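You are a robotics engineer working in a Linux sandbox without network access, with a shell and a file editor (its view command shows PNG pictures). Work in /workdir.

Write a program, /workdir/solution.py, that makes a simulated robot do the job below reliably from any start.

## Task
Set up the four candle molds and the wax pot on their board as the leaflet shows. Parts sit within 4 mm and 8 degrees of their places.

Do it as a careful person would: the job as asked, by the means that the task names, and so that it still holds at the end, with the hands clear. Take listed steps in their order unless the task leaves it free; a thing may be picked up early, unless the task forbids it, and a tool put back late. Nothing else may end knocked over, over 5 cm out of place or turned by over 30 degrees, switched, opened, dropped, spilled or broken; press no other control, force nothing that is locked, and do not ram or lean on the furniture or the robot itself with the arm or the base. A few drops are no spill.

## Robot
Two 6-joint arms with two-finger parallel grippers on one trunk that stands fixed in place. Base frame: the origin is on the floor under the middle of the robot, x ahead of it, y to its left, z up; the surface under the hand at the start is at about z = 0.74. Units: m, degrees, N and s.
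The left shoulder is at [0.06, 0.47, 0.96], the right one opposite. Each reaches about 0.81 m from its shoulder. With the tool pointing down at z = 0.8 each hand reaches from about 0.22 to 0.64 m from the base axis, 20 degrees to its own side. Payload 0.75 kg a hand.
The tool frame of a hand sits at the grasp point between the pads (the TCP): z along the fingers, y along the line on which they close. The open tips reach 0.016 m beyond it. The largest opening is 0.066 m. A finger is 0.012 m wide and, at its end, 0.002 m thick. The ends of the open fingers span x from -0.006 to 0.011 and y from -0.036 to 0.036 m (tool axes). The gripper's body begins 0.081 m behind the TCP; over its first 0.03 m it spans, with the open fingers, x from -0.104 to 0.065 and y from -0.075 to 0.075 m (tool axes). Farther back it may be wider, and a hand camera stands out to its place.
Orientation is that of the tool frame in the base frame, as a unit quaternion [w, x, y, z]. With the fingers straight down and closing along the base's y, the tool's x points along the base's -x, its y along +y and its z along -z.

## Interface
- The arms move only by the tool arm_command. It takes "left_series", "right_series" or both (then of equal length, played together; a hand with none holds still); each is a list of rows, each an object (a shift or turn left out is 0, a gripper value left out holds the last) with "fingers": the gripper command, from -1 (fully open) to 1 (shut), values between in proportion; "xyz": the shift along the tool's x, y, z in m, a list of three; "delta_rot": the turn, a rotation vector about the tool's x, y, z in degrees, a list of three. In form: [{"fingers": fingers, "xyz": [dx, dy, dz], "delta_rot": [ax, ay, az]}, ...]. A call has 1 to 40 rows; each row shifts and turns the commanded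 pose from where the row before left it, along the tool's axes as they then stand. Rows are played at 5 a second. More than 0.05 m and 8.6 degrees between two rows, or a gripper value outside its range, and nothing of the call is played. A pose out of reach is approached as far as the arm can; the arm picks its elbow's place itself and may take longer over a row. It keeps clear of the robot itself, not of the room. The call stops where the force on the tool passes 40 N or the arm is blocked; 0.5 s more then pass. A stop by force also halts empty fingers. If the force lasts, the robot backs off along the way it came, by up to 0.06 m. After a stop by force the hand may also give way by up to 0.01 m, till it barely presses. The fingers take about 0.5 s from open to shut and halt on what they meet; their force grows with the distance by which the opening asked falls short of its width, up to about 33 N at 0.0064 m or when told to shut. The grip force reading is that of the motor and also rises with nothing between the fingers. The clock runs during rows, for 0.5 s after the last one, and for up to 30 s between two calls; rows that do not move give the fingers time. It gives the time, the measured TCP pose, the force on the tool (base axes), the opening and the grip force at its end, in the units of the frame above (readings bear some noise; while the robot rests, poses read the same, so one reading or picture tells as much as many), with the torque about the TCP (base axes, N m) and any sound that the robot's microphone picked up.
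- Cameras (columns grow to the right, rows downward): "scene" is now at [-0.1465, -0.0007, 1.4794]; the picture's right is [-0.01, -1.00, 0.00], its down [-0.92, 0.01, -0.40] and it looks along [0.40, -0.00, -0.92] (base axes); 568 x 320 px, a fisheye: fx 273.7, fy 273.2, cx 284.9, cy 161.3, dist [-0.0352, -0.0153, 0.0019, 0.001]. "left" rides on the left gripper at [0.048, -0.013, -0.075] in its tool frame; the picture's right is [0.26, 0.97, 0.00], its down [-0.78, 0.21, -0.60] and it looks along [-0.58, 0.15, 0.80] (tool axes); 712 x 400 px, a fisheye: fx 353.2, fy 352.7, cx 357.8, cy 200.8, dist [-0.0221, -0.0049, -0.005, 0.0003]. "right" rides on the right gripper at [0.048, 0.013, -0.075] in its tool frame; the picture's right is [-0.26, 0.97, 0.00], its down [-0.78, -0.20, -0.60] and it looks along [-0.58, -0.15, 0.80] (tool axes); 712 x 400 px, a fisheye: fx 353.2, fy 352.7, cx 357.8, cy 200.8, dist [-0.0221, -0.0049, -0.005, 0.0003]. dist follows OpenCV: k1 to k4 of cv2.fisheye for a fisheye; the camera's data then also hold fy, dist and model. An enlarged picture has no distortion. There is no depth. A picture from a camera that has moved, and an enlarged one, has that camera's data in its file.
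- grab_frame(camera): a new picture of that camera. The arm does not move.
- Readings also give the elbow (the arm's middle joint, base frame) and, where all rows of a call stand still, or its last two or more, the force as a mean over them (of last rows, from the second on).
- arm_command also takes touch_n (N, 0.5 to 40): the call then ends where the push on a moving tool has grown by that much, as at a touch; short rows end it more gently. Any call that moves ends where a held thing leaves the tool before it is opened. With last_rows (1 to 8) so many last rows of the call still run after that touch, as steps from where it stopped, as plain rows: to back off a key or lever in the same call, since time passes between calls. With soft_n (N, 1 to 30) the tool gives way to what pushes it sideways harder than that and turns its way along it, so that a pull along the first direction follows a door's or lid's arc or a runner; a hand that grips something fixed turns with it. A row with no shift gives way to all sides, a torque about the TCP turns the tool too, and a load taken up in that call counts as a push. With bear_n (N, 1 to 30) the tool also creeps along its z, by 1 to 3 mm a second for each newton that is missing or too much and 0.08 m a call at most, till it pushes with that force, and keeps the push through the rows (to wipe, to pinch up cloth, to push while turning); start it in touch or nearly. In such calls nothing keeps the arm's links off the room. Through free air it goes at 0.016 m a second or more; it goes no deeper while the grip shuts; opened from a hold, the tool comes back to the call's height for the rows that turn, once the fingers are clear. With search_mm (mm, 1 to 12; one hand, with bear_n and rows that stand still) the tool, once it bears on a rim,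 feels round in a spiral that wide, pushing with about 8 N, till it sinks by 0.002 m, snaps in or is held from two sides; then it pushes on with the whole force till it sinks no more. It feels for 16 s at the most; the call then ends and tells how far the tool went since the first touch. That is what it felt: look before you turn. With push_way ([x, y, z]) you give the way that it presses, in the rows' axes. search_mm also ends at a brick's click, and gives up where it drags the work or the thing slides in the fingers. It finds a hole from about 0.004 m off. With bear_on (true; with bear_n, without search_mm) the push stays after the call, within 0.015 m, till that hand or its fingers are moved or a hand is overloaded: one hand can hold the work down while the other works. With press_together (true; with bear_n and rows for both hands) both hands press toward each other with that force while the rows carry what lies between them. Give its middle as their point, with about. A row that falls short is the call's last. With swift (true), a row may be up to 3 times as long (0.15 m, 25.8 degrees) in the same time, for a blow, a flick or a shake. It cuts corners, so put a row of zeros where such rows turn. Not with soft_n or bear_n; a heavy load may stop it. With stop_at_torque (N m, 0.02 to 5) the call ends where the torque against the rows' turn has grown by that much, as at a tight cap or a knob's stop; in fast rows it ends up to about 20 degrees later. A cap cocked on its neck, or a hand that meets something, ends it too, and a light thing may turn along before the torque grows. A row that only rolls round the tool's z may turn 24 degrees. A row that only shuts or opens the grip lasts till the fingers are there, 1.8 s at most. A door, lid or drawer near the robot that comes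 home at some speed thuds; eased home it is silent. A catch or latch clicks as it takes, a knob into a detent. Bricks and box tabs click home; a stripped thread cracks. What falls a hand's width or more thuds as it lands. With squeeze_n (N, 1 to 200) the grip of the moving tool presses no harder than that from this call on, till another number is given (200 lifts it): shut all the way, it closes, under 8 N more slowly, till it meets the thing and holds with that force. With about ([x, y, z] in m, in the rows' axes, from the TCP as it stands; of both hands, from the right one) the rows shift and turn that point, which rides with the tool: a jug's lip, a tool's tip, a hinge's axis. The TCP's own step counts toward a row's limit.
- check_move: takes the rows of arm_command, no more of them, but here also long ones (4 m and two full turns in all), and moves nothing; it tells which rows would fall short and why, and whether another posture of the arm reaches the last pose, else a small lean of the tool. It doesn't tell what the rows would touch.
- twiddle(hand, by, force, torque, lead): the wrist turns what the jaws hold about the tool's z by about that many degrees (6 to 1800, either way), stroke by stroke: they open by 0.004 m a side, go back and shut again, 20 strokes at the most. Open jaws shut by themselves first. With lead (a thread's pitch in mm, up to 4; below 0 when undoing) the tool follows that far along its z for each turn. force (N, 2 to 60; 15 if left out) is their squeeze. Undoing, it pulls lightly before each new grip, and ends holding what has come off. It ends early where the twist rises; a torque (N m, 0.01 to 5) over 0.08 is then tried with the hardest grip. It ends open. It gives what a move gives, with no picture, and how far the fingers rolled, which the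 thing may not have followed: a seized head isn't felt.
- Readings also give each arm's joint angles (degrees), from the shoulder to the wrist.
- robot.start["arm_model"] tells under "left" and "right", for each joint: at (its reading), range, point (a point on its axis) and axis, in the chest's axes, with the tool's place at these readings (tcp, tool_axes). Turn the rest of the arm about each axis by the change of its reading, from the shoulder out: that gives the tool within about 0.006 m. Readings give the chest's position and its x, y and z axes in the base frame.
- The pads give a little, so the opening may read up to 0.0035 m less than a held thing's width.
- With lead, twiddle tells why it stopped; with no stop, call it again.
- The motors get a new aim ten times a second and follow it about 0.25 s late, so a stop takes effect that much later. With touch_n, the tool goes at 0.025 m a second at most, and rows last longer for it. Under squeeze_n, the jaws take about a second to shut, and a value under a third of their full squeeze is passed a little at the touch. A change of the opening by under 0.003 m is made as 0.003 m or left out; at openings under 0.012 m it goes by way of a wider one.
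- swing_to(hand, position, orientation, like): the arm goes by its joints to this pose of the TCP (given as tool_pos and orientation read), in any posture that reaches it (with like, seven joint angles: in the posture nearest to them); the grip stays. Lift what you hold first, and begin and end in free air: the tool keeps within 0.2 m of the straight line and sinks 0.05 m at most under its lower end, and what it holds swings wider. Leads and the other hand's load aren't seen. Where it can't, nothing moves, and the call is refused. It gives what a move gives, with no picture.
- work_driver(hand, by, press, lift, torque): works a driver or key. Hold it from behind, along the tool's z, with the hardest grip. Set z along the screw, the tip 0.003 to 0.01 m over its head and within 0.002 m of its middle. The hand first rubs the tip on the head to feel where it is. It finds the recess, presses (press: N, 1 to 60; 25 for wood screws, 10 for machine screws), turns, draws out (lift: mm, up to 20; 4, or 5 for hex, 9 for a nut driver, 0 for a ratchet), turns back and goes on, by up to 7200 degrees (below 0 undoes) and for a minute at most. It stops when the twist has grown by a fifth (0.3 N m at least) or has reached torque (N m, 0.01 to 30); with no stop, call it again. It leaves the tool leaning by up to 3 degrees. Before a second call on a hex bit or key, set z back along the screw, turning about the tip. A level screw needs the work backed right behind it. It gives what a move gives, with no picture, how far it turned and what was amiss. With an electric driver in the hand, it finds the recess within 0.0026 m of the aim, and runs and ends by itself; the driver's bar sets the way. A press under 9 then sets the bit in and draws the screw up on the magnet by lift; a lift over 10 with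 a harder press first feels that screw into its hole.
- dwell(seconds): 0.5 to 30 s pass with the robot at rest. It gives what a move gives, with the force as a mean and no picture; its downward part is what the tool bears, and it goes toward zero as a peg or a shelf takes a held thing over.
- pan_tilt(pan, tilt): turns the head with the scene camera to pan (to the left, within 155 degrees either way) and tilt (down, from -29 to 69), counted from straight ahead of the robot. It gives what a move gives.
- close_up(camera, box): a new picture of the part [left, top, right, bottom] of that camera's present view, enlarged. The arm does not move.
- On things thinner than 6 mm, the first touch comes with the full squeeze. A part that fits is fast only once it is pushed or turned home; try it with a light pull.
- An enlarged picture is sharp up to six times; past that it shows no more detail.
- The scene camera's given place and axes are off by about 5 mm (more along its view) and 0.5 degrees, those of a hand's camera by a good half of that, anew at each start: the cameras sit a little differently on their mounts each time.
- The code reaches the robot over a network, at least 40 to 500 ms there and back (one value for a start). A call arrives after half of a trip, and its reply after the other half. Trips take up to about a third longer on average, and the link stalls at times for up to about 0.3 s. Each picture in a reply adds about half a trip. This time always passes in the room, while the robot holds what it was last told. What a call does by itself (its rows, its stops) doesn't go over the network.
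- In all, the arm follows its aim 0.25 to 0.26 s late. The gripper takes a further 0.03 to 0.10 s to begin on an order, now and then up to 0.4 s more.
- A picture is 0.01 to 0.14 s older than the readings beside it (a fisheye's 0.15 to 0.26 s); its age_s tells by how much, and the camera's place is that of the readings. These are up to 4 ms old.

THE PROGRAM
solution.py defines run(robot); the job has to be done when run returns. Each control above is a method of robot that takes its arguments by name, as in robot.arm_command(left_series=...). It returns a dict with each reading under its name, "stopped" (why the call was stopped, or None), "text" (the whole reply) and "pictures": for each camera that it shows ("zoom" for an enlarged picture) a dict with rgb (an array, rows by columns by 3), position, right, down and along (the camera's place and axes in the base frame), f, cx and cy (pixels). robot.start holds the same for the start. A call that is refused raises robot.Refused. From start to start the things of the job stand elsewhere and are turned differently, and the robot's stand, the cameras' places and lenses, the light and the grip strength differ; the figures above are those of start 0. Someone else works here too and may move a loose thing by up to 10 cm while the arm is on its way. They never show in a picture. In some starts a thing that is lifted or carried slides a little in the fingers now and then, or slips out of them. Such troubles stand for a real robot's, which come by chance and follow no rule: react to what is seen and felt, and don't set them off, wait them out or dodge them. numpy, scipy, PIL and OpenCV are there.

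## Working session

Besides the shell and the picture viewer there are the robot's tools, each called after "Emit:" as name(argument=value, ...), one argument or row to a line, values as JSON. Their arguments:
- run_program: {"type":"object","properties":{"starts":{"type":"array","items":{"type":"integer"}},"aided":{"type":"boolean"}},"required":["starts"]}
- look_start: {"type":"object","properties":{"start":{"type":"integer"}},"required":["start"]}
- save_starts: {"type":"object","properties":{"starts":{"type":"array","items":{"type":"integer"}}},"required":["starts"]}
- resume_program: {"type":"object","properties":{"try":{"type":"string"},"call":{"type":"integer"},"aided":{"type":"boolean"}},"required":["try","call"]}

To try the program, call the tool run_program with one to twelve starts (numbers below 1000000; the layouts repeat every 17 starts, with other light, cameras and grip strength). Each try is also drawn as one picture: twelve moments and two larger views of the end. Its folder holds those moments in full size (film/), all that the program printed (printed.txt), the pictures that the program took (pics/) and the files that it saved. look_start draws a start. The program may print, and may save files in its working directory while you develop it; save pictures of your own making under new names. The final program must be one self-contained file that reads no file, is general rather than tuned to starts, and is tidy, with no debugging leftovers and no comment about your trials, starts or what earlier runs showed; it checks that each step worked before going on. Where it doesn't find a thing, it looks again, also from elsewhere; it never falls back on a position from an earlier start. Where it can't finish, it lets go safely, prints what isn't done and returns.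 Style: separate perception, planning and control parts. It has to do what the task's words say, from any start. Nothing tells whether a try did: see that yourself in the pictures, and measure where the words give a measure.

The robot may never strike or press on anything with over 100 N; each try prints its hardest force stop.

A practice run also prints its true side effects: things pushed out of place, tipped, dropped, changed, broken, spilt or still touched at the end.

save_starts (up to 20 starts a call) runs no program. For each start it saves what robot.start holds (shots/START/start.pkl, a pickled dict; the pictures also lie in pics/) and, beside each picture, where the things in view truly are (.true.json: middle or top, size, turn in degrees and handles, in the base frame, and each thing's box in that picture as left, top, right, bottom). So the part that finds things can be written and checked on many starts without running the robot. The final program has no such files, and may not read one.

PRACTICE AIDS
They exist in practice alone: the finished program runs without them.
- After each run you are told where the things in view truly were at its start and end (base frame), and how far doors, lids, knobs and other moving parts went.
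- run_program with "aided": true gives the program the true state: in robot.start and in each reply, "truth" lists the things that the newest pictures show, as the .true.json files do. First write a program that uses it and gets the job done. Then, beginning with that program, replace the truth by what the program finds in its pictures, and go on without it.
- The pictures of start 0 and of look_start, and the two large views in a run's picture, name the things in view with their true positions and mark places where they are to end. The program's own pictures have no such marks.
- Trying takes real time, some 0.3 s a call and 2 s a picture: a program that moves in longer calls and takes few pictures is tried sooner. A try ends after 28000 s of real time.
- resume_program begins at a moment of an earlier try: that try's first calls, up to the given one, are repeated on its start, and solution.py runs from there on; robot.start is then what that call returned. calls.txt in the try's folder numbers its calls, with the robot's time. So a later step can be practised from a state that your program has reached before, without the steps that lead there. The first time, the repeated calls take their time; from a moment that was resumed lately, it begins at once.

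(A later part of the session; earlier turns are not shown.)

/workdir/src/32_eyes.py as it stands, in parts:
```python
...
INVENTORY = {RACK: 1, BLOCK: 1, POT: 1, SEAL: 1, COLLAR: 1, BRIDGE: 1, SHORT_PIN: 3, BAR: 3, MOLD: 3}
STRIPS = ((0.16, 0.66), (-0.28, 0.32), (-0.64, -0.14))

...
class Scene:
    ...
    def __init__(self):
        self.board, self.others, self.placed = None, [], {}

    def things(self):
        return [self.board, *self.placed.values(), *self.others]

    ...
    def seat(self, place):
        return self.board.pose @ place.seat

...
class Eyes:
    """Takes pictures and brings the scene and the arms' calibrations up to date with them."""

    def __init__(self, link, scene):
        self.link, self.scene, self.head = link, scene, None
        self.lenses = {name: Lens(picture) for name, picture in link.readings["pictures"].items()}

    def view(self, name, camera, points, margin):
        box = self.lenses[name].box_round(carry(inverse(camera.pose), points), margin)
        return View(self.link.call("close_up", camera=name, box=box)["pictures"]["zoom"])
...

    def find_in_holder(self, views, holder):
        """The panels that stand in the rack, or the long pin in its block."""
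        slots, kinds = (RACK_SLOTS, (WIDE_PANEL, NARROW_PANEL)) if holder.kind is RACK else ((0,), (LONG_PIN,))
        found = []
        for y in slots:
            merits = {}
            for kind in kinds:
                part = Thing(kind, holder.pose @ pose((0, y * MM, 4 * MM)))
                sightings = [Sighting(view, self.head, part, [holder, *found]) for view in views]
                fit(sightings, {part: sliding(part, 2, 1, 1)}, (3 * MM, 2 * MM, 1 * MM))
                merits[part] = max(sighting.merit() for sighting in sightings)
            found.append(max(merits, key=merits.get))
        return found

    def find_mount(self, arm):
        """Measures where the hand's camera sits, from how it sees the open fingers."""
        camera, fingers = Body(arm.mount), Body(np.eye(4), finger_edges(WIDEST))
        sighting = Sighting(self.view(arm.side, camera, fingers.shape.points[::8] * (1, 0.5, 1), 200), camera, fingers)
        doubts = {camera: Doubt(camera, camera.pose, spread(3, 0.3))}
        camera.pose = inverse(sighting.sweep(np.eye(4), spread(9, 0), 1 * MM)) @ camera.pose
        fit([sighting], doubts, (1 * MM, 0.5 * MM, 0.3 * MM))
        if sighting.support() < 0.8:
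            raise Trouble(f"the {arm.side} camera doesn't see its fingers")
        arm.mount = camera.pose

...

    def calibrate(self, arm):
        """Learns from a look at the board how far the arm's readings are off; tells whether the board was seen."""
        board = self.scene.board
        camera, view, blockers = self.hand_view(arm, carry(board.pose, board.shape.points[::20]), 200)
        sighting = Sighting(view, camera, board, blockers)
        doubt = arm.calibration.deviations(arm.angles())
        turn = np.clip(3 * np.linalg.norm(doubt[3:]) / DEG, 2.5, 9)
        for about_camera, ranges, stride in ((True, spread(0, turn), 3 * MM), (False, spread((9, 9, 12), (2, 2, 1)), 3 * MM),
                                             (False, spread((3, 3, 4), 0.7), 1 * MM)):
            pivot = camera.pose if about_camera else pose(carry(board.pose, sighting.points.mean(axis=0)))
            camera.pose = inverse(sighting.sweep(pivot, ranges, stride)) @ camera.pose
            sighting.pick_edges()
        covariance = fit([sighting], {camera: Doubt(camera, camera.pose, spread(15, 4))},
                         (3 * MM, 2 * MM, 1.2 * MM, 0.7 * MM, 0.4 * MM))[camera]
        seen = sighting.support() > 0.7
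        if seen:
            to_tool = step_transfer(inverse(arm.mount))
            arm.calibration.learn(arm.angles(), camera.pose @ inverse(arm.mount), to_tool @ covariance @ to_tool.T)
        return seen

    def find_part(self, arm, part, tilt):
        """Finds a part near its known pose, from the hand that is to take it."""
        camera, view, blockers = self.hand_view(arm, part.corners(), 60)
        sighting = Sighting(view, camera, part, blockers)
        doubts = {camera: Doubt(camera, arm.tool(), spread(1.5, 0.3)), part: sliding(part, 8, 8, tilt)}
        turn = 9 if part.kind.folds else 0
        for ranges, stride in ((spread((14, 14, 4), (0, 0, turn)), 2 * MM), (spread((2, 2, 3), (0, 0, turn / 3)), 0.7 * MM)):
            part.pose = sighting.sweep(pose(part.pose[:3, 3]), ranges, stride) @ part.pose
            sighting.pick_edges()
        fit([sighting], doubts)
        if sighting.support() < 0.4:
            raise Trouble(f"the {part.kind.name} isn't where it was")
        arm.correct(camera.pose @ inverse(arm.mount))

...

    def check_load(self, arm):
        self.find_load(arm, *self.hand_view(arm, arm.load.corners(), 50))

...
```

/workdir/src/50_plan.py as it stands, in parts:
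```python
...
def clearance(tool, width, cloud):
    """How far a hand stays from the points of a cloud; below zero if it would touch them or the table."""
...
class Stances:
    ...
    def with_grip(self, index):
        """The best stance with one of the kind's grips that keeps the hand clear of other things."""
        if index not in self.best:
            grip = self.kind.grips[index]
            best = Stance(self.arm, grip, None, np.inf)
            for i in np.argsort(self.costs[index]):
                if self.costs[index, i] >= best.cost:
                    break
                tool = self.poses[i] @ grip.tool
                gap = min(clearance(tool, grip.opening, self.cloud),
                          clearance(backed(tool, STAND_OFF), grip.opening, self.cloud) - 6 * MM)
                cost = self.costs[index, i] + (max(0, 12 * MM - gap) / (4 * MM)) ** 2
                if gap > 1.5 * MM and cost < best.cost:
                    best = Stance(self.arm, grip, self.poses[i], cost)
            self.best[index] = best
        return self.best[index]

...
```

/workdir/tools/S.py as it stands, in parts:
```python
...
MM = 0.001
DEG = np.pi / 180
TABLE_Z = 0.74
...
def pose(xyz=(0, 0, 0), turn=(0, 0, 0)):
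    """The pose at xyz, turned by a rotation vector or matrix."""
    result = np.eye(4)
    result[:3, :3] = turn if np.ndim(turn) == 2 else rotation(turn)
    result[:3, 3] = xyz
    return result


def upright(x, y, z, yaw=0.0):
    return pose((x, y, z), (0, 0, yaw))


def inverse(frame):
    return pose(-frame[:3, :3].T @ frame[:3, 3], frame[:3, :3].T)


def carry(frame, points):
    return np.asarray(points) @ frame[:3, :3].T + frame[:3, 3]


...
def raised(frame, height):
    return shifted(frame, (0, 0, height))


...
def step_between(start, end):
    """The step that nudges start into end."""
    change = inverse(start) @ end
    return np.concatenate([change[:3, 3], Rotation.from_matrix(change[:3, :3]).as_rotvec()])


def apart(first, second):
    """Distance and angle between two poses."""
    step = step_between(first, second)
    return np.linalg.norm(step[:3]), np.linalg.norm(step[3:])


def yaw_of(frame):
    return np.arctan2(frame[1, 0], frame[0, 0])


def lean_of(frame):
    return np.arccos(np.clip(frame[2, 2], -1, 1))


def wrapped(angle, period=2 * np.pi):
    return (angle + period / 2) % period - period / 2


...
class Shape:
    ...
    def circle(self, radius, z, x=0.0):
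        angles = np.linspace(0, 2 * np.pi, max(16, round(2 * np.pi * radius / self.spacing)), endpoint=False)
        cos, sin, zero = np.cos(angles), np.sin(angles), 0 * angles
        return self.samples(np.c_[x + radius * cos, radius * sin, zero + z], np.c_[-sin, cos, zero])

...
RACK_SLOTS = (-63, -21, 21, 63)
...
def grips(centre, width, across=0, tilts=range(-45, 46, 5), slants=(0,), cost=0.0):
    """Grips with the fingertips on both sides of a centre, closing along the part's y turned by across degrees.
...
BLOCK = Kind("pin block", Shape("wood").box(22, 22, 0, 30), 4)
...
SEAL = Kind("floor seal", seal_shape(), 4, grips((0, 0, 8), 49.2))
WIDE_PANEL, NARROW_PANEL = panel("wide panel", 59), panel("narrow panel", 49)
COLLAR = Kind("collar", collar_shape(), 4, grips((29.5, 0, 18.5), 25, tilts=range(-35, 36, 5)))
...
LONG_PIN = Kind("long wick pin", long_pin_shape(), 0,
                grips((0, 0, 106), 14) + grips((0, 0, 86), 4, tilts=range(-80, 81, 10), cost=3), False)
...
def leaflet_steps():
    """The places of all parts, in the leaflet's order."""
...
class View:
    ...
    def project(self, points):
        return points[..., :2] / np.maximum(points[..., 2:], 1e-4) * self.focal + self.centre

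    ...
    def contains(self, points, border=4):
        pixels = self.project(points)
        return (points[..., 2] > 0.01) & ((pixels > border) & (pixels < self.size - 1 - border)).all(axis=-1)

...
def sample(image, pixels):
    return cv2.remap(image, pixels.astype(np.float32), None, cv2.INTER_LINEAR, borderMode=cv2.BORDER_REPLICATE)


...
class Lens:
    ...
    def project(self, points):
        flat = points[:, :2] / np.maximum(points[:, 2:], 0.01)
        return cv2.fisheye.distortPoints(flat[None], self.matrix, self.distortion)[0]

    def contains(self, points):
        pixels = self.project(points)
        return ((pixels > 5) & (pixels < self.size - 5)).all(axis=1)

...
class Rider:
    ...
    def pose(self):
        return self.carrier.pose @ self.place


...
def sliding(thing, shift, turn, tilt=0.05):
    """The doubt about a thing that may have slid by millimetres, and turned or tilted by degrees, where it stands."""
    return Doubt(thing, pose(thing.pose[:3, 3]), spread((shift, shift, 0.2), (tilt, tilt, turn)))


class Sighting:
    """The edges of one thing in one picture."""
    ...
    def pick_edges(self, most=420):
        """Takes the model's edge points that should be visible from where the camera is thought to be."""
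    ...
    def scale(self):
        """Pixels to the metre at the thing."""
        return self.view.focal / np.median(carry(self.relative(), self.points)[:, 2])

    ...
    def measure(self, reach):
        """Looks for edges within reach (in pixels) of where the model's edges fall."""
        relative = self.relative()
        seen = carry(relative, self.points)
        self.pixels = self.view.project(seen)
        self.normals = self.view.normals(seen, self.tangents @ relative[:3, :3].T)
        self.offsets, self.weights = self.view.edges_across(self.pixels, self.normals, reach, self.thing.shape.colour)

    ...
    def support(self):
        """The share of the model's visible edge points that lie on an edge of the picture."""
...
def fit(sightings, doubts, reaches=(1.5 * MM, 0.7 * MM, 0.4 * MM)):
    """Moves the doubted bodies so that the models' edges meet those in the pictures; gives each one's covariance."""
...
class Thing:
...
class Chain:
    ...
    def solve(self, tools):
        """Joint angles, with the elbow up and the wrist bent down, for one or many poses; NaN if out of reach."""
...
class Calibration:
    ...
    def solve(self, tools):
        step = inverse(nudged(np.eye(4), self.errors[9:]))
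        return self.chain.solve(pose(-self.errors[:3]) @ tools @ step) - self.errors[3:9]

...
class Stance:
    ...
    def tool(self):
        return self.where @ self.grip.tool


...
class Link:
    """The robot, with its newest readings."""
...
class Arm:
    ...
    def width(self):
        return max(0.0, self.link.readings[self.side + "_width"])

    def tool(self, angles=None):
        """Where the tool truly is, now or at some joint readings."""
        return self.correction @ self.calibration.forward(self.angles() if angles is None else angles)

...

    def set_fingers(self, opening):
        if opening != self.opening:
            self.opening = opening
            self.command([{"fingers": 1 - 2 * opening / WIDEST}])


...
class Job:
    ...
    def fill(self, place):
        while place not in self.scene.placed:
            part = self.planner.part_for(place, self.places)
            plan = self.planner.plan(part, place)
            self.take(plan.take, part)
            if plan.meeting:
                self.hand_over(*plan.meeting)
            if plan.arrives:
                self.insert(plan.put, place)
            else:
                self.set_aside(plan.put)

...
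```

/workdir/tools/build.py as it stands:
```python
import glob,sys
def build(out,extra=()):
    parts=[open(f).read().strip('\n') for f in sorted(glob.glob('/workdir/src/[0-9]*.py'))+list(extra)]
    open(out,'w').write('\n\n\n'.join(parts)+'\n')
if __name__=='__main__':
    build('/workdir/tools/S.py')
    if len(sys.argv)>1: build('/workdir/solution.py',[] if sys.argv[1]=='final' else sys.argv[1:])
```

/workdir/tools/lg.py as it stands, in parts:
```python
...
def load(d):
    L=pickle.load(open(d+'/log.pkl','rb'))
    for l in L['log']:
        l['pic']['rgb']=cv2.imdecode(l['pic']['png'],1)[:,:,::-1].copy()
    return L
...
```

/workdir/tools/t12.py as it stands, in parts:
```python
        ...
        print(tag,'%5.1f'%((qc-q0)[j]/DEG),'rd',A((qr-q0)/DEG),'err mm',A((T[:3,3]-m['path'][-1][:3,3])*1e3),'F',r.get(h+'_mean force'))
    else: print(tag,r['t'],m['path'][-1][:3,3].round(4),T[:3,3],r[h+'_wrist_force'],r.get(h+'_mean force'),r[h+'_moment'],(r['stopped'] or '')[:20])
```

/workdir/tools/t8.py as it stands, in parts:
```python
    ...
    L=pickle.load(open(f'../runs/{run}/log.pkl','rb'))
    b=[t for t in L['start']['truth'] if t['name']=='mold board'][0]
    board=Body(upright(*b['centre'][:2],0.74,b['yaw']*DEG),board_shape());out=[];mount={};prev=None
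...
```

View /workdir/view/a.png

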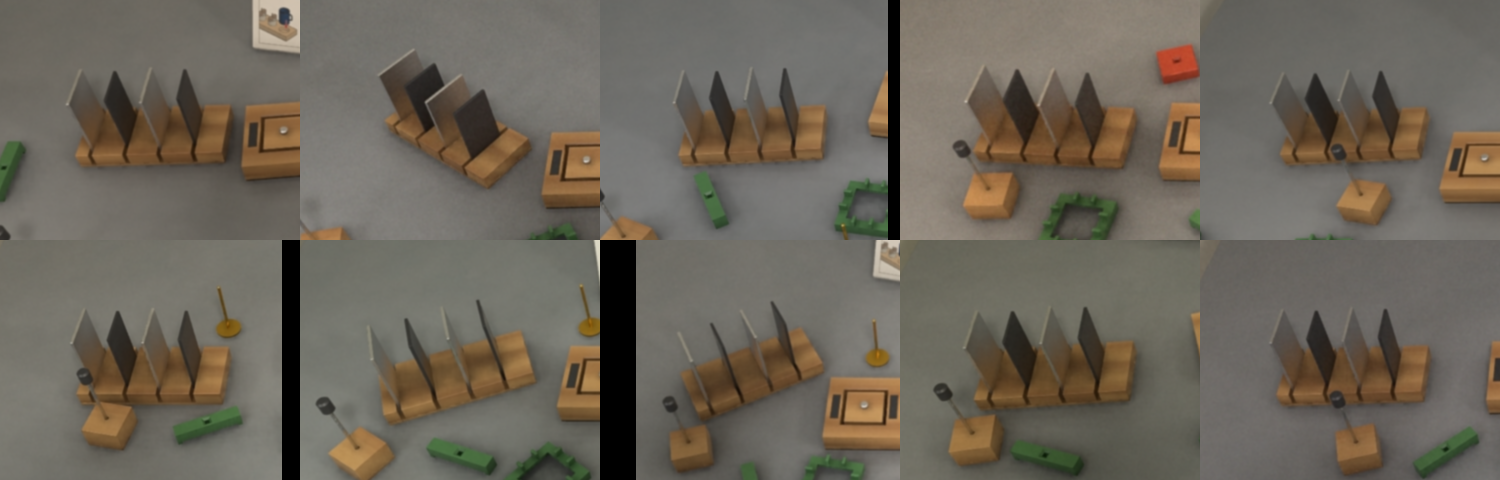

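```bash
cd /workdir; python3 - <<'E'
import re
p='src/32_eyes.py';s=open(p).read()
a=s.index('    def find_in_holder');b=s.index('    def find_mount')
s=s[:a]+'''    def find_in_holder(self, views, holder):
        """The long pin in its block, or the panels in the rack, of which the narrow ones are the dark ones."""
        if holder.kind is BLOCK:
            found = [Thing(LONG_PIN, raised(holder.pose, 4 * MM))]
        else:
            slots = sorted((holder.pose @ pose((0, y * MM, 4 * MM)) for y in RACK_SLOTS),
                           key=lambda slot: self.brightness(views, carry(slot, PANEL_FACE)))
            found = [Thing(kind, slot) for kind, slot in zip([NARROW_PANEL] * 2 + [WIDE_PANEL] * 2, slots)]
        for part in found:
            sightings = [Sighting(view, self.head, part, [holder, *found]) for view in views]
            fit(sightings, {part: sliding(part, 2, 1, 1)}, (3 * MM, 2 * MM, 1 * MM))
        return found

    def brightness(self, views, points):
        seen = carry(inverse(self.head.pose), points)
        view = max(views, key=lambda view: view.contains(seen).sum())
        return np.median(sample(view.rgb, view.project(seen)[None]).mean(axis=2))

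'''+s[b:]
s=s.replace("STRIPS = (","PANEL_FACE = np.array(list(itertools.product((-15, 0, 15), (0,), (80, 90)))) * MM\nSTRIPS = (")
s=s.replace("self.board, self.others, self.placed = None, [], {}","self.board, self.others, self.placed, self.vacated = None, [], {}, []")
open(p,'w').write(s)
E
cat > tools/dbg.py <<'E'
# ---- debug harness ----
import pickle, io, os, time, traceback, sys
np.set_printoptions(precision=2, suppress=True, linewidth=220)
class DBG:
    out=None; n=0; k=0; job=None; truth={}; depth=0; log=[]; sight=[]; dir='.'; cpu=0; snap=True
def tr(*a):
    J=DBG.job
    DBG.out.write('%4d %6.1f '%(DBG.n,J.link.readings.get('t',0) if J else 0)+'  '*DBG.depth+' '.join(str(x) for x in a)+'\n'); DBG.out.flush()
def mm(v): return '('+' '.join('%.1f'%(x*1e3) for x in np.ravel(v))+')'
def dg(v): return '('+' '.join('%.1f'%(x/DEG) for x in np.ravel(v))+')'
def _names():
    N={}
    for k,v in list(globals().items()):
        if isinstance(v,Kind):
            N[id(v)]=('K',k); N[id(v.shape)]=('S',k)
            for i,g in enumerate(v.grips): N[id(g)]=('G',k,i)
    return N
class _P(pickle.Pickler):
    def persistent_id(s,o):
        if o is s.robot: return ('R',)
        if o is s.robot.Refused: return ('X',)
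        if isinstance(o,View): return ('N',)
        if isinstance(o,Place): return ('P',[i for i,p in enumerate(DBG.job.places) if p is o][0]) if any(p is o for p in DBG.job.places) else None
        return s.N.get(id(o))
class _U(pickle.Unpickler):
    def persistent_load(s,p):
        g=globals()
        return {'R':lambda:s.robot,'X':lambda:s.robot.Refused,'N':lambda:None,'K':lambda:g[p[1]],'S':lambda:g[p[1]].shape,'G':lambda:g[p[1]].grips[p[2]],'P':lambda:s.places[p[1]]}[p[0]]()
    def find_class(s,m,n): return globals()[n] if n in globals() and isinstance(globals()[n],type) and not m.startswith(('numpy','scipy')) else super().find_class(m,n)
def freeze(obj):
    J=DBG.job; f=io.BytesIO(); p=_P(f); p.robot=J.link.robot; p.N=_names()
    keep=J.link.readings; J.link.readings={k:v for k,v in keep.items() if k not in('pictures','truth','text')}
    import types
    m=sys.modules.get(Job.__module__)
    if m is None or getattr(m,'Job',None) is not Job:
        m=types.ModuleType(Job.__module__) if m is None else m; sys.modules[Job.__module__]=m
        for k,v in globals().items():
            if isinstance(v,type): setattr(m,k,v)
    try: p.dump(obj)
    finally: J.link.readings=keep
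    return f.getvalue()
def thaw(b,robot):
    u=_U(io.BytesIO(b)); u.robot=robot; u.places=leaflet_steps(); return u.load()
_call=Link.call
def call(self,name,**a):
    r=_call(self,name,**a); DBG.n+=1
    if r.get('truth'):
        for t in r['truth']: DBG.truth[t['name'],t.get('id',tuple(np.round(t['centre'],2)))]=t
        DBG.last=r['truth']
    e={k:v for k,v in r.items() if k!='pictures'}
    e['pictures']={c:{**{k:v for k,v in p.items() if k!='rgb'},'png':cv2.imencode('.png',p['rgb'][:,:,::-1])[1] if not os.path.isdir('pics') else None} for c,p in (r.get('pictures') or {}).items()}
    DBG.log.append((name,a,e))
    if r.get('stopped'): tr('STOPPED',r['stopped'])
    if 'heard' in r.get('text','') or 'sound' in r.get('text',''): tr('SOUND',[l for l in r['text'].split('\n') if 'heard' in l or 'sound' in l])
    return r
Link.call=call
_si=Sighting.__init__
def si(self,*a,**k): _si(self,*a,**k); DBG.sight.append(self)
Sighting.__init__=si
def overlay(sightings,gamma=0.7,scale=1,raw=False):
    view=sightings[0].view
    im=(255*(view.rgb/255).clip(0,1)**gamma).astype(np.uint8)
    if scale!=1: im=cv2.resize(im,None,fx=scale,fy=scale,interpolation=cv2.INTER_CUBIC)
    for s in ([] if raw else sightings):
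        s.pick_edges(most=1500)
        if len(s.points)==0: continue
        s.measure(4)
        ok=((np.abs(s.offsets)<max(1.2,0.3*MM*s.scale()))&(s.weights>0.3)).any(axis=1)
        for p,o in zip(s.pixels,ok): cv2.circle(im,tuple((((p+0.5)*scale-0.5)*16).astype(int)),20,(0,255,255) if o else (255,0,255),-1,cv2.LINE_AA,4)
    return im
TN={'board':'mold board','wide panel':'side panel','narrow panel':'side panel','collar':'clamp collar','bridge':'long bridge'}
def true_board():
    for t in getattr(DBG,'last',[]):
        if t['name']=='mold board': DBG.tb=t
    t=getattr(DBG,'tb',None)
    if t is None: return None
    y=t['yaw']*DEG; y+=np.pi*round((yaw_of(DBG.job.scene.board.pose)-y)/np.pi)
    return upright(*t['centre'][:2],TABLE_Z,y)
def vs_truth(thing):
    B=true_board()
    if B is None: return ''
    W=B@inverse(DBG.job.scene.board.pose); P=W@thing.pose
    c=carry(P,thing.shape.middle)
    ts=[t for t in DBG.last if t['name']==TN.get(thing.kind.name,thing.kind.name)]
    if not ts: return ''
    t=min(ts,key=lambda t:np.linalg.norm(np.array(t['centre'])-c))
    e=B[:3,:3].T@(c-np.array(t['centre']))
    return 'ERR %s yaw %.1f tilt %.1f/%s'%(mm(e),wrapped(yaw_of(P)-t['yaw']*DEG,np.pi/2)/DEG if thing.kind.folds else 0,lean_of(P)/DEG,t.get('tilt'))
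def inb(p):
    r=inverse(DBG.job.scene.board.pose)@p
    return mm(r[:3,3])+dg([np.arctan2(r[0,2],r[2,2]),np.arctan2(r[1,2],r[2,2]),yaw_of(r)])
def wrap_eye(name):
    f=getattr(Eyes,name)
    def g(self,*a,**k):
        DBG.sight=[]; n0=DBG.n
        if DBG.snap:
            os.makedirs('snap',exist_ok=True); open('snap/%04d_%s.pkl'%(n0+1,name),'wb').write(freeze((DBG.job,a,k)))
        arm=a[0] if a and isinstance(a[0],Arm) else None
        before=arm.tool() if arm else None; hold=arm.hold if arm and arm.load else None; t0=time.process_time(); res='RAISED'
        try:
            res=f(self,*a,**k); return res
        finally:
            dt=time.process_time()-t0
            if arm is None:
                for t in DBG.job.scene.things():
                    if t is not None: tr('  ',t.kind.name,mm(t.pose[:3,3]),dg([yaw_of(t.pose),lean_of(t.pose)]),vs_truth(t))
                DBG.sight=[Sighting(v,self.head,t,DBG.job.scene.things()) for v in dict.fromkeys(s.view for s in DBG.sight) for t in DBG.job.scene.things() if t is not None]
            ss=list(DBG.sight); txt=[]
            if arm:
                for s in ss:
                    th=s.thing
                    if th is DBG.job.scene.board or not isinstance(th,Thing): txt.append('b%.2f/%d'%(s.support(),len(s.points)))
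                    elif th is arm.load:
                        txt.append('L%.2f/%d'%(s.support(),len(s.points)))
                        if hold is not None:
                            d=step_between(hold,arm.hold); txt.append('dh'+mm(d[:3])+dg(d[3:]))
                        txt+=['@'+inb(th.pose),vs_truth(th)]
                    else: txt+=['| %s %.2f/%d'%(th.kind.name[:6],s.support(),len(s.points)),'@'+inb(th.pose),vs_truth(th)]
                d=step_between(before,arm.tool())
                tr(name.upper(),arm.side[0],'dT'+mm(before[:3,:3]@d[:3])+'%.1f'%(np.linalg.norm(d[3:])/DEG),*txt,'%.1fs'%dt,'' if res!='RAISED' else res)
            for i,v in enumerate(dict.fromkeys(s.view for s in ss)):
                os.makedirs('ov',exist_ok=True)
                cv2.imwrite('ov/%04d_%s.jpg'%(n0+1+i,name),overlay([s for s in ss if s.view is v])[:,:,::-1],[1,92])
    setattr(Eyes,name,g)
for _n in ('survey','find_mount','calibrate','find_part','check_load','watch'): wrap_eye(_n)
def wrap(cls,name,pre=None,post=None):
    f=getattr(cls,name)
    def g(self,*a,**k):
        if pre: tr(name,pre(self,*a,**k))
        n0=DBG.n; DBG.depth+=bool(pre)
        try: r=f(self,*a,**k)
        finally: DBG.depth-=bool(pre)
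        if post:
            m=post(self,r,DBG.n-n0,*a,**k)
            if m is not None: tr(name,m)
        return r
    setattr(cls,name,g)
def sdesc(st):
    T=st.tool();q=st.arm.calibration.solve(T)/DEG
    return '%s lean%.0f c%.1f w%.0f q%s'%(st.arm.side[0],np.arccos(-T[2,2])/DEG,st.cost,st.grip.width*1e3,q.round().astype(int))
def frc(arm): return 'F'+str(np.array(arm.link.readings[arm.side+'_wrist_force']).round(0).astype(int))
def _fill(s,place):
    if DBG.snap:
        os.makedirs('snap',exist_ok=True); open('snap/%04d_fill.pkl'%DBG.n,'wb').write(freeze(DBG.job))
    return '%s %s'%(place.kind.name,mm(place.seat[:3,3]))
wrap(Job,'fill',_fill)
wrap(Job,'take',lambda s,st,p:sdesc(st)); wrap(Job,'insert',lambda s,st,p:sdesc(st)); wrap(Job,'set_aside',lambda s,st:sdesc(st)); wrap(Job,'hand_over',lambda s,a,b:sdesc(a)+' -> '+sdesc(b))
wrap(Job,'lower',None,lambda s,r,n,arm,goal,*a,**k:'%s n%d off%s @%s %s'%(r,n,mm(arm.load.pose[:3,3]-goal[:3,3]),inb(arm.load.pose),frc(arm)))
wrap(Arm,'settle',None,lambda s,r,n,tool,point,tol:'n%d off%s %.1f %s'%(n,mm(carry(s.tool(),point)-carry(tool,point)),apart(s.tool(),tool)[1]/DEG,frc(s)))
wrap(Arm,'set_fingers',None,lambda s,r,n,o:'%.1f -> %.1f g%.1f %s'%(o*1e3,s.width()*1e3,s.link.readings[s.side+'_gripper_force'],frc(s)) if n else None)
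def run(robot):
    DBG.out=open('trace.txt','w'); t0=time.process_time()
    try:
        if RESUME:
            DBG.job=thaw(RESUME[1],robot); DBG.n=RESUME[0]; DBG.job.link.readings.update(robot.start); DBG.job.work()
        else:
            DBG.job=Job(robot); DBG.last=robot.start.get('truth') or []; DBG.job.run()
    except BaseException as e:
        tr(traceback.format_exc()); print('EXC',repr(e))
    finally:
        print('placed',len(DBG.job.scene.placed),'calls',DBG.n,'t',DBG.job.link.readings.get('t'),'cpu',round(time.process_time()-t0))
        pickle.dump(DBG.log,open('calls.pkl','wb'))
RESUME=None
E
cd tools; python3 build.py dbg.py; export OMP_NUM_THREADS=1 OPENBLAS_NUM_THREADS=1; python3 dry.py 0 20 24 25 26 2>&1 | tail -40
```

```text
20
  wick bar       r ln 0 e 97 c 0.0 | r ln 0 e 75 c 0.0 w16 g0.0 TABLE 1.5s
  calls 334 time 901 cpu 19
24
  narrow panel   l ln35 e 92 c 2.5 | l ln35 e 44 c11.1 w49 g2.0  0.5s
  bridge         l ln25 e 73 c 4.6 | l ln25 e 36 c 5.5 w16 g0.0  0.4s
  calls 322 time 904 cpu 31
25
  calls 355 time 927 cpu 28
26
  calls 321 time 859 cpu 27
```

```bash
cd /workdir; python3 - <<'E'
p='src/50_plan.py';s=open(p).read()
s=s.replace("""                gap = min(clearance(tool, grip.opening, self.cloud),
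""","""                gap = min(clearance(tool, grip.opening, self.cloud), clearance(tool, grip.width, self.cloud),
""")
open(p,'w').write(s)
E
cd tools; python3 build.py dbg.py; export OMP_NUM_THREADS=1 OPENBLAS_NUM_THREADS=1; python3 dry.py 0 24 2>&1 | tail
```

```text
24
  narrow panel   l ln35 e109 c 5.9 | l ln35 e 49 c11.9 w4 g0.0  0.4s
  bridge         l ln25 e 73 c 4.6 | l ln25 e 36 c 5.6 w16 g0.0  0.3s
  calls 321 time 906 cpu 22
```

Emit:
run_program(
  starts=[17],
  aided=true,
)

```text
start 17: the program ran to its end; ended at 445 s after 253 calls; force stops 0; side effects: mould collar is still touched; picture: runs/014_start17/film.png
truly, at the start (base frame, m): mold board middle [0.508, 0.045, 0.757], turned -84.0 degrees; floor seal middle [0.369, 0.117, 0.748], turned -171.0 degrees; side panel middle [0.502, 0.432, 0.794], turned 2.0 degrees; side panel middle [0.503, 0.39, 0.794], turned 2.0 degrees; side panel middle [0.504, 0.348, 0.794], turned 2.0 degrees; side panel middle [0.506, 0.306, 0.794], turned 2.0 degrees; clamp collar middle [0.291, 0.22, 0.752], turned -100.0 degrees; long bridge middle [0.449, 0.535, 0.749], turned -179.0 degrees; long wick pin middle [0.291, 0.44, 0.801], turned -110.0 degrees; votive mold middle [0.384, -0.288, 0.765], turned 55.0 degrees; short wick pin middle [0.364, -0.109, 0.78], turned -2.0 degrees; wick bar middle [0.318, -0.229, 0.749], turned -96.0 degrees; votive mold middle [0.528, -0.323, 0.765], turned -150.0 degrees; short wick pin middle [0.289, -0.152, 0.78], turned -134.0 degrees; wick bar middle [0.425, -0.409, 0.749], turned -49.0 degrees; votive mold middle [0.489, -0.219, 0.765], turned 165.0 degrees
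truly, at the end (base frame, m): mold board middle [0.508, 0.045, 0.757], turned -84.0 degrees; floor seal middle [0.494, 0.194, 0.776], turned -175.0 degrees; side panel middle [0.465, 0.192, 0.798], turned -84.0 degrees; side panel middle [0.49, 0.222, 0.798], turned 6.0 degrees; side panel middle [0.522, 0.197, 0.798], turned -84.0 degrees; side panel middle [0.496, 0.167, 0.798], turned 6.0 degrees; clamp collar middle [0.493, 0.196, 0.873], turned 6.0 degrees; long bridge middle [0.449, 0.535, 0.749], turned -179.0 degrees; long wick pin middle [0.291, 0.44, 0.801], turned -110.0 degrees; votive mold middle [0.384, -0.288, 0.765], turned 55.0 degrees; short wick pin middle [0.364, -0.109, 0.78], turned -2.0 degrees; wick bar middle [0.318, -0.229, 0.749], turned -96.0 degrees; votive mold middle [0.528, -0.323, 0.765], turned -150.0 degrees; short wick pin middle [0.289, -0.152, 0.78], turned -134.0 degrees; wick bar middle [0.425, -0.409, 0.749], turned -49.0 degrees; votive mold middle [0.489, -0.219, 0.765], turned 165.0 degrees
EXC Trouble("the board isn't where it was")
placed 5 calls 253 t 444.8 cpu 32
```

```bash
cd /workdir/runs/014_start17; cut -c1-260 trace.txt | head -120
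```

```text
   3    4.4 FIND_MOUNT l dT(0.0 0.0 0.0)0.0 b1.00/189 0.1s 
   6   11.3 FIND_MOUNT r dT(0.0 0.0 0.0)0.0 b0.99/188 0.1s 
  11   12.8    board (510.9 44.4 740.0) (-84.0 0.0) ERR (-0.0 0.0 -3.6) yaw 0.0 tilt 0.0/0
  11   12.8    leaflet (644.1 57.6 740.1) (-9.2 0.0) 
  11   12.8    rack (503.0 367.9 740.0) (1.6 0.0) 
  11   12.8    narrow panel (502.6 388.3 744.0) (3.1 0.3) ERR (0.5 -3.6 -0.1) yaw 1.2 tilt 0.3/0
  11   12.8    narrow panel (505.2 304.6 744.0) (2.8 0.3) ERR (0.2 -3.8 -0.0) yaw 0.8 tilt 0.3/0
  11   12.8    wide panel (501.6 430.8 744.0) (2.3 0.3) ERR (-0.0 -3.5 -0.0) yaw 0.4 tilt 0.3/0
  11   12.8    wide panel (504.3 346.9 744.0) (2.3 0.4) ERR (-0.0 -2.6 -0.0) yaw 0.4 tilt 0.4/0
  11   12.8    pin block (292.5 438.1 740.0) (69.6 0.0) 
  11   12.8    long wick pin (293.0 437.4 744.0) (69.6 1.3) ERR (1.1 -2.3 -0.5) yaw 0.0 tilt 1.3/1
  11   12.8    wax pot (405.1 -493.9 740.0) (-156.1 0.0) 
  11   12.8    floor seal (370.7 115.8 740.0) (98.8 0.0) ERR (0.6 -1.3 -0.5) yaw -0.1 tilt 0.0/0
  11   12.8    collar (292.8 218.6 740.0) (79.8 0.0) ERR (0.7 -1.3 -0.4) yaw -0.2 tilt 0.0/0
  11   12.8    bridge (448.9 533.7 740.0) (1.2 0.0) ERR (0.4 -3.3 -0.0) yaw 0.2 tilt 0.0/0
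  11   12.8    short wick pin (367.3 -110.1 740.0) (-0.1 0.0) ERR (0.6 0.4 -0.5) yaw 0.0 tilt 0.0/0
  11   12.8    short wick pin (292.1 -153.6 740.0) (0.0 0.0) ERR (1.2 0.2 -0.5) yaw 0.0 tilt 0.0/0
  11   12.8    short wick pin (375.7 17.4 740.0) (0.5 0.0) ERR (-125.3 22.1 -0.5) yaw 0.0 tilt 0.0/0
  11   12.8    wick bar (321.5 -229.9 740.0) (84.1 0.0) ERR (0.4 0.7 -0.0) yaw 0.1 tilt 0.0/0
  11   12.8    wick bar (271.0 0.1 740.0) (119.9 0.0) ERR (-233.6 -25.6 -0.0) yaw 35.9 tilt 0.0/0
  11   12.8    wick bar (429.3 -410.1 740.0) (131.2 0.0) ERR (0.7 1.6 -0.0) yaw 0.3 tilt 0.0/0
  11   12.8    votive mold (387.7 -289.6 740.0) (-0.0 0.0) ERR (1.2 0.9 0.2) yaw 0.0 tilt 0.0/0
  11   12.8    votive mold (492.5 -219.4 740.0) (-0.1 0.0) ERR (-0.1 0.8 0.2) yaw 0.0 tilt 0.0/0
  11   12.8    votive mold (530.8 -323.4 740.0) (-0.1 0.0) ERR (-0.3 0.1 0.2) yaw 0.0 tilt 0.0/0
  13   31.1 CALIBRATE r dT(1.4 1.8 -6.1)3.8 b1.00/386 0.4s 
  15   37.5 CALIBRATE r dT(4.1 -0.8 1.7)0.2 b0.95/356 0.3s 
  17   45.6 CALIBRATE r dT(1.1 0.1 0.1)0.2 b0.90/296 0.3s 
  19   52.0 CALIBRATE r dT(-0.4 0.6 0.2)0.1 b0.96/356 0.3s 
  21   58.6 CALIBRATE r dT(-0.2 0.1 -0.0)0.1 b1.00/245 0.3s 
  24   70.3 CALIBRATE l dT(3.3 -0.3 1.7)4.4 b1.00/417 0.3s 
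  26   75.1 CALIBRATE l dT(-1.9 -4.7 0.3)1.3 b0.95/375 0.3s 
  28   83.6 CALIBRATE l dT(-1.0 0.5 -1.1)0.5 b0.87/354 0.3s 
  30   87.9 CALIBRATE l dT(-0.6 -0.3 -0.6)0.3 b0.92/363 0.3s 
  32   94.6 CALIBRATE l dT(0.7 0.0 0.4)0.1 b0.89/343 0.2s 
  32   94.6 fill floor seal (-150.0 0.0 28.0)
  32   94.6   take l lean0 c0.0 w49 q[ 50  40  88  -2  52 -28]
  33   95.9     set_fingers 63.2 -> 63.0 g0.0 F[-1  0 -2]
  35  103.6     FIND_PART l dT(-0.0 -0.0 -0.3)0.0 | floor  0.82/211 @(-85.7 -131.9 -0.0)(-0.0 0.0 3.2) ERR (0.5 -1.2 -0.5) yaw 0.2 tilt 0.0/0 0.2s 
  37  107.1     settle n2 off(-0.0 0.4 0.9) 0.3 F[-3  3  0]
  39  110.5     settle n1 off(0.5 -0.4 -0.1) 0.2 F[ 0  1 -1]
  40  112.0     set_fingers 0.0 -> 46.0 g33.5 F[-1  3  0]
  42  114.6     CHECK_LOAD l dT(0.0 0.0 0.0)0.0 L0.75/358 dh(0.3 -0.2 -0.1)(-0.5 -0.4 -0.4) @(-86.6 -132.4 32.6)(-0.4 0.5 3.1) ERR (0.6 -0.7 -0.9) yaw 0.1 tilt 0.6/0 0.2s 
  42  114.6   insert l lean0 c1.0 w49 q[ 34  45  73  -2  62 -47]
  44  119.3     WATCH l dT(0.3 -0.1 0.2)0.1 L0.70/367 dh(0.7 0.4 -1.0)(-0.8 -1.5 -0.5) @(-148.6 -0.9 47.0)(-1.6 0.9 -0.5) ERR (1.1 -0.5 -1.5) yaw -0.5 tilt 1.9/1 b1.00/409 0.2s 
  46  122.5     settle n2 off(0.6 -0.8 0.8) 0.3 F[-1  0  0]
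  47  122.5     WATCH l dT(-0.1 -0.3 0.0)0.1 L0.69/372 dh(0.0 0.0 -0.0)(-0.1 0.0 0.1) @(-148.9 0.4 37.8)(-0.2 -0.1 -0.0) ERR (0.9 -0.2 -1.7) yaw -0.0 tilt 0.2/2 b0.99/357 0.3s 
  53  131.4     settle n6 off(-0.3 0.2 0.2) 0.3 F[-2  1  1]
  54  133.0     lower True n1 off(0.4 -0.6 1.1) @(-149.4 0.4 31.1)(-0.0 -0.1 0.1) F[-3  1  0]
  55  134.6     lower False n1 off(1.0 -1.3 4.4) @(-148.6 0.9 30.9)(-0.2 -0.2 0.0) F[-6  3  1]
  56  134.6     WATCH l dT(-0.3 0.4 -0.2)0.0 L0.74/359 dh(-0.6 -0.4 1.0)(0.9 1.1 0.5) @(-149.5 0.2 31.6)(0.9 -1.1 0.5) ERR (0.2 -1.6 -0.9) yaw 0.5 tilt 1.4/2 b0.99/343 0.2s 
  57  135.9     set_fingers 63.2 -> 63.0 g0.0 F[-6  4  0]
  59  138.1     WATCH l dT(0.1 0.0 0.3)0.1 b0.99/313 | floor  0.42/212 @(-150.3 -0.1 31.5)(1.6 0.0 0.6) ERR (-0.3 -0.8 3.0) yaw -0.4 tilt 1.6/0 0.2s 
  59  138.1 fill wide panel (-150.0 27.3 8.0)
  59  138.1   take l lean0 c0.0 w4 q[16 30 88 -2 62 22]
  60  139.8     set_fingers 18.0 -> 17.5 g0.0 F[-3  2  1]
  62  145.8     FIND_PART l dT(-0.2 -0.1 1.6)0.1 | wide p 0.74/247 @(-303.4 29.1 4.0)(0.3 -0.6 85.7) ERR (-1.4 0.9 0.0) yaw -0.3 tilt 0.6/0 0.2s 
  65  150.9     settle n3 off(0.2 0.4 -0.2) 0.2 F[ 0 -1 -1]
  67  154.1     settle n1 off(-0.1 -0.3 -0.1) 0.1 F[-1  0 -1]
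  68  155.1     set_fingers 0.0 -> 3.0 g32.9 F[ 3 -1  0]
  70  157.7     CHECK_LOAD l dT(0.0 0.0 0.0)0.0 L0.84/226 dh(-1.1 -1.0 -2.7)(-0.5 0.7 -2.2) @(-303.4 26.4 33.9)(0.0 0.3 83.7) ERR (-0.5 -0.1 -3.1) yaw -2.3 tilt 0.3/0 0.2s 
  70  157.7   insert l lean0 c0.0 w4 q[ 32  44  62  -2  74 -49]
  73  169.4     WATCH l dT(-0.1 -0.2 0.4)0.2 L0.87/221 dh(-0.3 0.9 0.6)(0.1 0.0 1.9) @(-150.5 28.5 57.2)(0.1 -0.0 1.9) ERR (1.4 -0.6 -3.8) yaw -0.1 tilt 0.1/0 b0.96/259 | floor  0.79/212 @(-150.8 -0.2 31.5)(1.7 -0.2 0.8) ERR (-0.9 -0.9 3.0) yaw -0.2 tilt 1.8/0
  75  172.7     settle n2 off(0.9 -0.5 -0.2) 0.3 F[-2  1 -2]
  76  172.7     WATCH l dT(0.3 0.2 -0.2)0.1 L0.86/222 dh(0.0 0.1 -1.2)(-0.1 0.1 0.3) @(-150.0 28.5 45.4)(-0.1 -0.1 0.5) ERR (0.9 0.5 -4.6) yaw 0.5 tilt 0.1/0 b0.99/241 | floor  0.79/212 @(-151.0 -0.2 31.4)(2.1 -0.3 0.8) ERR (-1.0 -0.9 2.9) yaw -0.2 tilt 2.1/0 
  82  181.5     settle n6 off(0.8 -0.1 0.5) 0.1 F[-2  1 -1]
  83  183.1     lower True n1 off(-0.8 0.5 0.4) @(-151.1 26.3 40.4)(0.0 0.1 0.0) F[-5  3 -2]
  84  184.9     lower True n1 off(-0.5 0.3 0.7) @(-150.8 26.6 31.7)(-0.1 -0.0 0.1) F[-1  2  0]
  85  184.9     WATCH l dT(-0.6 0.0 -0.0)0.1 L0.94/221 dh(0.6 0.9 -0.9)(0.5 -0.2 -0.1) @(-150.2 26.9 30.8)(-0.3 -0.5 -0.1) ERR (1.5 -0.6 -6.2) yaw -0.1 tilt 0.6/1 b0.99/234 0.2s 
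  91  193.6     settle n6 off(1.6 -0.9 0.8) 0.4 F[ 3 -1  0]
  92  195.2     lower True n1 off(0.3 1.0 0.2) @(-150.9 27.7 24.2)(0.1 -0.1 0.2) F[-3  2 -1]
  94  198.6     lower True n2 off(1.0 -2.1 1.1) @(-147.8 28.1 7.6)(-0.3 -0.2 -0.1) F[ 4 -3  0]
  95  198.6     WATCH l dT(0.1 0.1 -0.0)0.1 L0.87/221 dh(0.3 0.2 -0.8)(0.0 -0.1 0.1) @(-147.6 28.5 6.8)(-0.4 -0.2 0.0) ERR (1.9 -0.5 -6.2) yaw 0.0 tilt 0.4/0 b0.99/138 0.2s 
  96  199.9     set_fingers 18.0 -> 18.0 g0.1 F[-6  4 -1]
  98  202.1     WATCH l dT(-0.2 -0.2 0.1)0.0 b0.99/247 | wide p 0.72/244 @(-147.8 28.1 6.8)(-0.4 -0.2 -0.2) ERR (1.7 0.1 -1.2) yaw -0.2 tilt 0.5/0 0.2s 
  98  202.1 fill wide panel (-150.0 -27.3 8.0)
  98  202.1   take l lean0 c0.0 w4 q[ 6 27 94 -2 60 12]
 100  207.5     FIND_PART l dT(0.3 0.0 0.4)0.0 | wide p 0.58/220 @(-386.1 21.5 3.9)(-1.5 -0.3 85.5) ERR (-0.8 -12.4 -0.2) yaw -0.5 tilt 1.5/0 0.1s 
 101  209.6     settle n1 off(0.3 -0.4 0.3) 0.3 F[-1  0 -1]
 102  211.6     settle n0 off(0.3 0.5 1.5) 0.2 F[-1  1  1]
 103  212.6     set_fingers 0.0 -> 3.0 g33.1 F[-3  1  0]
 105  215.1     CHECK_LOAD l dT(0.0 0.0 0.0)0.0 L0.58/219 dh(1.8 -0.3 0.6)(-0.1 1.7 0.5) @(-387.2 22.7 39.8)(-1.4 1.4 86.1) ERR (-0.8 -9.8 0.8) yaw 0.1 tilt 2.0/1 0.1s 
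 105  215.1   insert l lean0 c0.0 w4 q[ 36  35  78  -2  67 -45]
 108  226.1     WATCH l dT(-0.0 -0.1 -0.1)0.1 L0.61/206 dh(4.7 -2.5 -0.6)(-1.2 1.2 0.4) @(-145.5 -29.8 59.2)(1.2 1.3 0.3) ERR (-3.1 -3.3 -0.8) yaw 0.3 tilt 1.8/1 b0.98/262 | floor  0.80/309 @(-150.7 -1.5 31.4)(-0.0 -0.2 0.4) ERR (-0.9 -2.2 2.9) yaw 0.4 tilt 0.
 109  228.1     settle n1 off(0.3 0.9 -1.4) 0.4 F[-2  2 -2]
 110  228.1     WATCH l dT(-0.0 -0.3 0.2)0.1 L0.70/199 dh(4.6 2.5 1.3)(1.5 -2.6 -0.3) @(-146.6 -26.0 47.1)(-2.4 -1.4 -0.0) ERR (-0.2 -1.6 0.0) yaw 1.0 tilt 2.8/3 b0.92/315 | floor  0.76/295 @(-150.8 -1.7 31.3)(-0.1 0.1 0.5) ERR (-1.1 -2.3 2.8) yaw 0.5 tilt 0.2
 111  230.0     settle n1 off(-0.3 0.1 -0.2) 0.2 F[-1  1 -1]
 112  230.0     WATCH l dT(-0.2 0.2 0.1)0.1 L0.82/197 dh(1.3 0.4 0.9)(0.1 -0.3 -0.4) @(-150.0 -29.1 47.8)(-0.2 0.1 -0.4) ERR (0.6 -0.7 0.8) yaw 0.6 tilt 0.2/0 b0.99/272 | floor  0.83/284 @(-150.7 -1.7 31.2)(-0.2 0.5 0.4) ERR (-1.0 -2.3 2.7) yaw 0.4 tilt 0.5/0 
 117  237.3     settle n5 off(-0.2 -0.2 -0.3) 0.1 F[-4  1 -1]
 118  238.9     lower True n1 off(0.0 0.5 1.3) @(-151.3 -28.8 41.3)(-0.1 0.1 -0.0) F[-3  2 -1]
 119  240.7     lower True n1 off(-0.7 1.2 -0.0) @(-152.0 -29.4 31.0)(0.1 0.1 0.0) F[-5  3 -2]
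 120  240.7     WATCH l dT(0.3 0.0 -0.3)0.1 L0.73/198 dh(0.6 0.0 -1.2)(0.2 -0.1 -0.8) @(-151.5 -29.0 29.4)(-0.0 -0.1 -0.8) ERR (1.3 -0.9 -0.6) yaw -0.8 tilt 0.1/1 b0.98/246 0.2s 
 121  242.4     settle n1 off(-0.3 1.1 -0.2) 0.4 F[-2  2  0]
 122  242.4     WATCH l dT(-0.1 -0.3 -0.0)0.0 L0.81/199 dh(-0.3 -0.7 -0.6)(-0.3 0.3 -1.1) @(-151.2 -28.4 30.2)(0.5 0.4 -0.7) ERR (1.8 -1.9 -0.8) yaw -1.7 tilt 0.6/1 b0.99/248 0.2s 
 128  251.1     settle n6 off(-1.0 0.8 -0.3) 0.3 F[-4  2  0]
 129  252.7     lower False n1 off(1.6 -0.2 3.1) @(-149.7 -25.7 27.1)(-0.1 -0.1 -0.1) F[-3  3  4]
 131  254.1     WATCH l dT(-0.1 0.2 -0.1)0.1 L0.78/198 dh(-0.4 0.0 0.3)(-0.4 0.1 1.5) @(-150.8 -26.4 30.2)(0.2 0.5 1.7) ERR (1.8 -0.8 -0.8) yaw -0.3 tilt 0.5/1 b0.90/312 0.2s 
 137  262.9     settle n6 off(0.2 -0.0 -0.1) 0.2 F[-5  3 -2]
 138  264.5     lower True n1 off(-0.3 -1.1 1.4) @(-149.0 -27.7 25.4)(-0.2 -0.0 -0.1) F[-6  4 -1]
 140  268.1     lower True n2 off(0.2 -1.1 2.0) @(-148.9 -27.2 8.5)(-0.3 -0.2 0.1) F[-5  5 -1]
 141  268.1     WATCH l dT(-0.2 -0.0 -0.0)0.1 L0.79/196 dh(2.1 0.5 -0.4)(0.6 -1.0 -1.5) @(-146.7 -26.8 8.0)(-1.3 -0.8 -1.3) ERR (2.7 -1.2 -1.0) yaw -1.3 tilt 1.6/0 b0.99/288 0.2s 
 142  269.4     set_fingers 18.0 -> 18.0 g0.2 F[-5  4  0]
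 144  271.6     WATCH l dT(-0.0 0.2 0.2)0.1 b0.99/378 | wide p 0.54/248 @(-146.2 -26.2 8.0)(-1.2 -0.7 -0.5) ERR (3.3 -0.4 0.0) yaw -0.5 tilt 1.4/0 0.1s 
 144  271.6 fill narrow panel (-122.7 0.0 8.0)
 144  271.6   take l lean0 c0.0 w4 q[21 32 84 -2 64 28]
 146  276.9     FIND_PART l dT(-0.1 -0.1 1.5)0.0 | narrow 0.87/235 @(-261.4 25.2 4.0)(0.1 0.1 86.2) ERR (-0.5 -0.1 -0.0) yaw 0.2 tilt 0.1/0 0.1s 
 147  278.9     settle n1 off(0.1 -0.4 2.1) 0.4 F[-6  2 -1]
 149  282.3     settle n1 off(-0.2 0.4 0.1) 0.1 F[-3  1 -1]
 150  283.3     set_fingers 0.0 -> 3.0 g33.0 F[-3  0  0]
 152  285.9     CHECK_LOAD l dT(0.0 0.0 0.0)0.0 L0.69/218 dh(-3.2 -2.3 -1.8)(-1.5 1.5 -0.3) @(-261.0 21.4 35.4)(-1.1 1.9 86.1) ERR (-0.1 -1.4 -1.6) yaw 0.1 tilt 2.2/0 0.2s 
 152  285.9   insert l lean0 c0.0 w4 q[35 43 64 -3 73 45]
 154  292.1     WATCH l dT(-0.2 -0.6 -0.1)0.1 L0.87/215 dh(2.6 2.4 -0.0)(1.4 -1.6 0.3) @(-123.3 2.3 118.9)(1.3 -1.5 90.4) ERR (-0.5 0.3 -5.1) yaw 0.4 tilt 2.0/2 b0.91/362 | wide p 0.65/201 @(-148.5 27.4 6.8)(-0.6 0.2 -0.2) ERR (0.8 -1.2 -1.2) yaw -0.2 tilt 0.6
 155  294.1     settle n1 off(-0.4 0.3 -1.7) 0.2 F[-2  1 -2]
 156  294.1     WATCH l dT(-0.1 0.4 0.1)0.1 L0.89/214 dh(-0.3 -0.1 0.7)(-0.2 0.2 0.2) @(-122.5 -0.4 110.2)(0.2 0.3 90.3) ERR (-0.6 0.1 -2.8) yaw 0.3 tilt 0.3/0 b0.95/373 | wide p 0.59/193 @(-148.5 27.4 6.8)(-1.1 0.1 -1.0) ERR (0.4 -1.3 -1.2) yaw -1.0 tilt 1.1/
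 162  302.9     settle n6 off(1.7 -0.7 3.1) 0.4 F[-4  4 -1]
 164  306.1     lower True n2 off(0.6 0.4 -0.6) @(-122.4 0.9 103.4)(0.1 0.0 90.1) F[-5  4 -3]
 171  318.5     lower True n7 off(-0.6 1.6 -2.4) @(-123.7 -0.1 28.6)(0.4 0.4 90.1) F[-4  4 -2]
 172  318.5     WATCH l dT(-0.2 -0.4 -0.4)0.2 L0.72/217 dh(-0.7 -1.7 -0.2)(-1.0 0.2 -0.0) @(-121.4 -1.0 27.9)(-0.7 0.6 90.2) ERR (0.7 -0.4 -4.1) yaw 0.2 tilt 0.9/1 b1.00/242 0.3s 
 174  321.7     settle n2 off(-0.7 -0.3 -1.5) 0.1 F[-5  2 -2]
 175  321.7     WATCH l dT(0.1 0.2 0.1)0.1 L0.71/217 dh(1.6 -0.4 -1.1)(-0.4 -1.1 0.4) @(-122.4 1.0 28.5)(-0.4 -1.1 90.4) ERR (-0.0 0.3 -4.5) yaw 0.4 tilt 1.1/1 b1.00/267 0.3s 
 181  330.5     settle n6 off(0.6 -0.4 0.6) 0.2 F[-3  2 -1]
```

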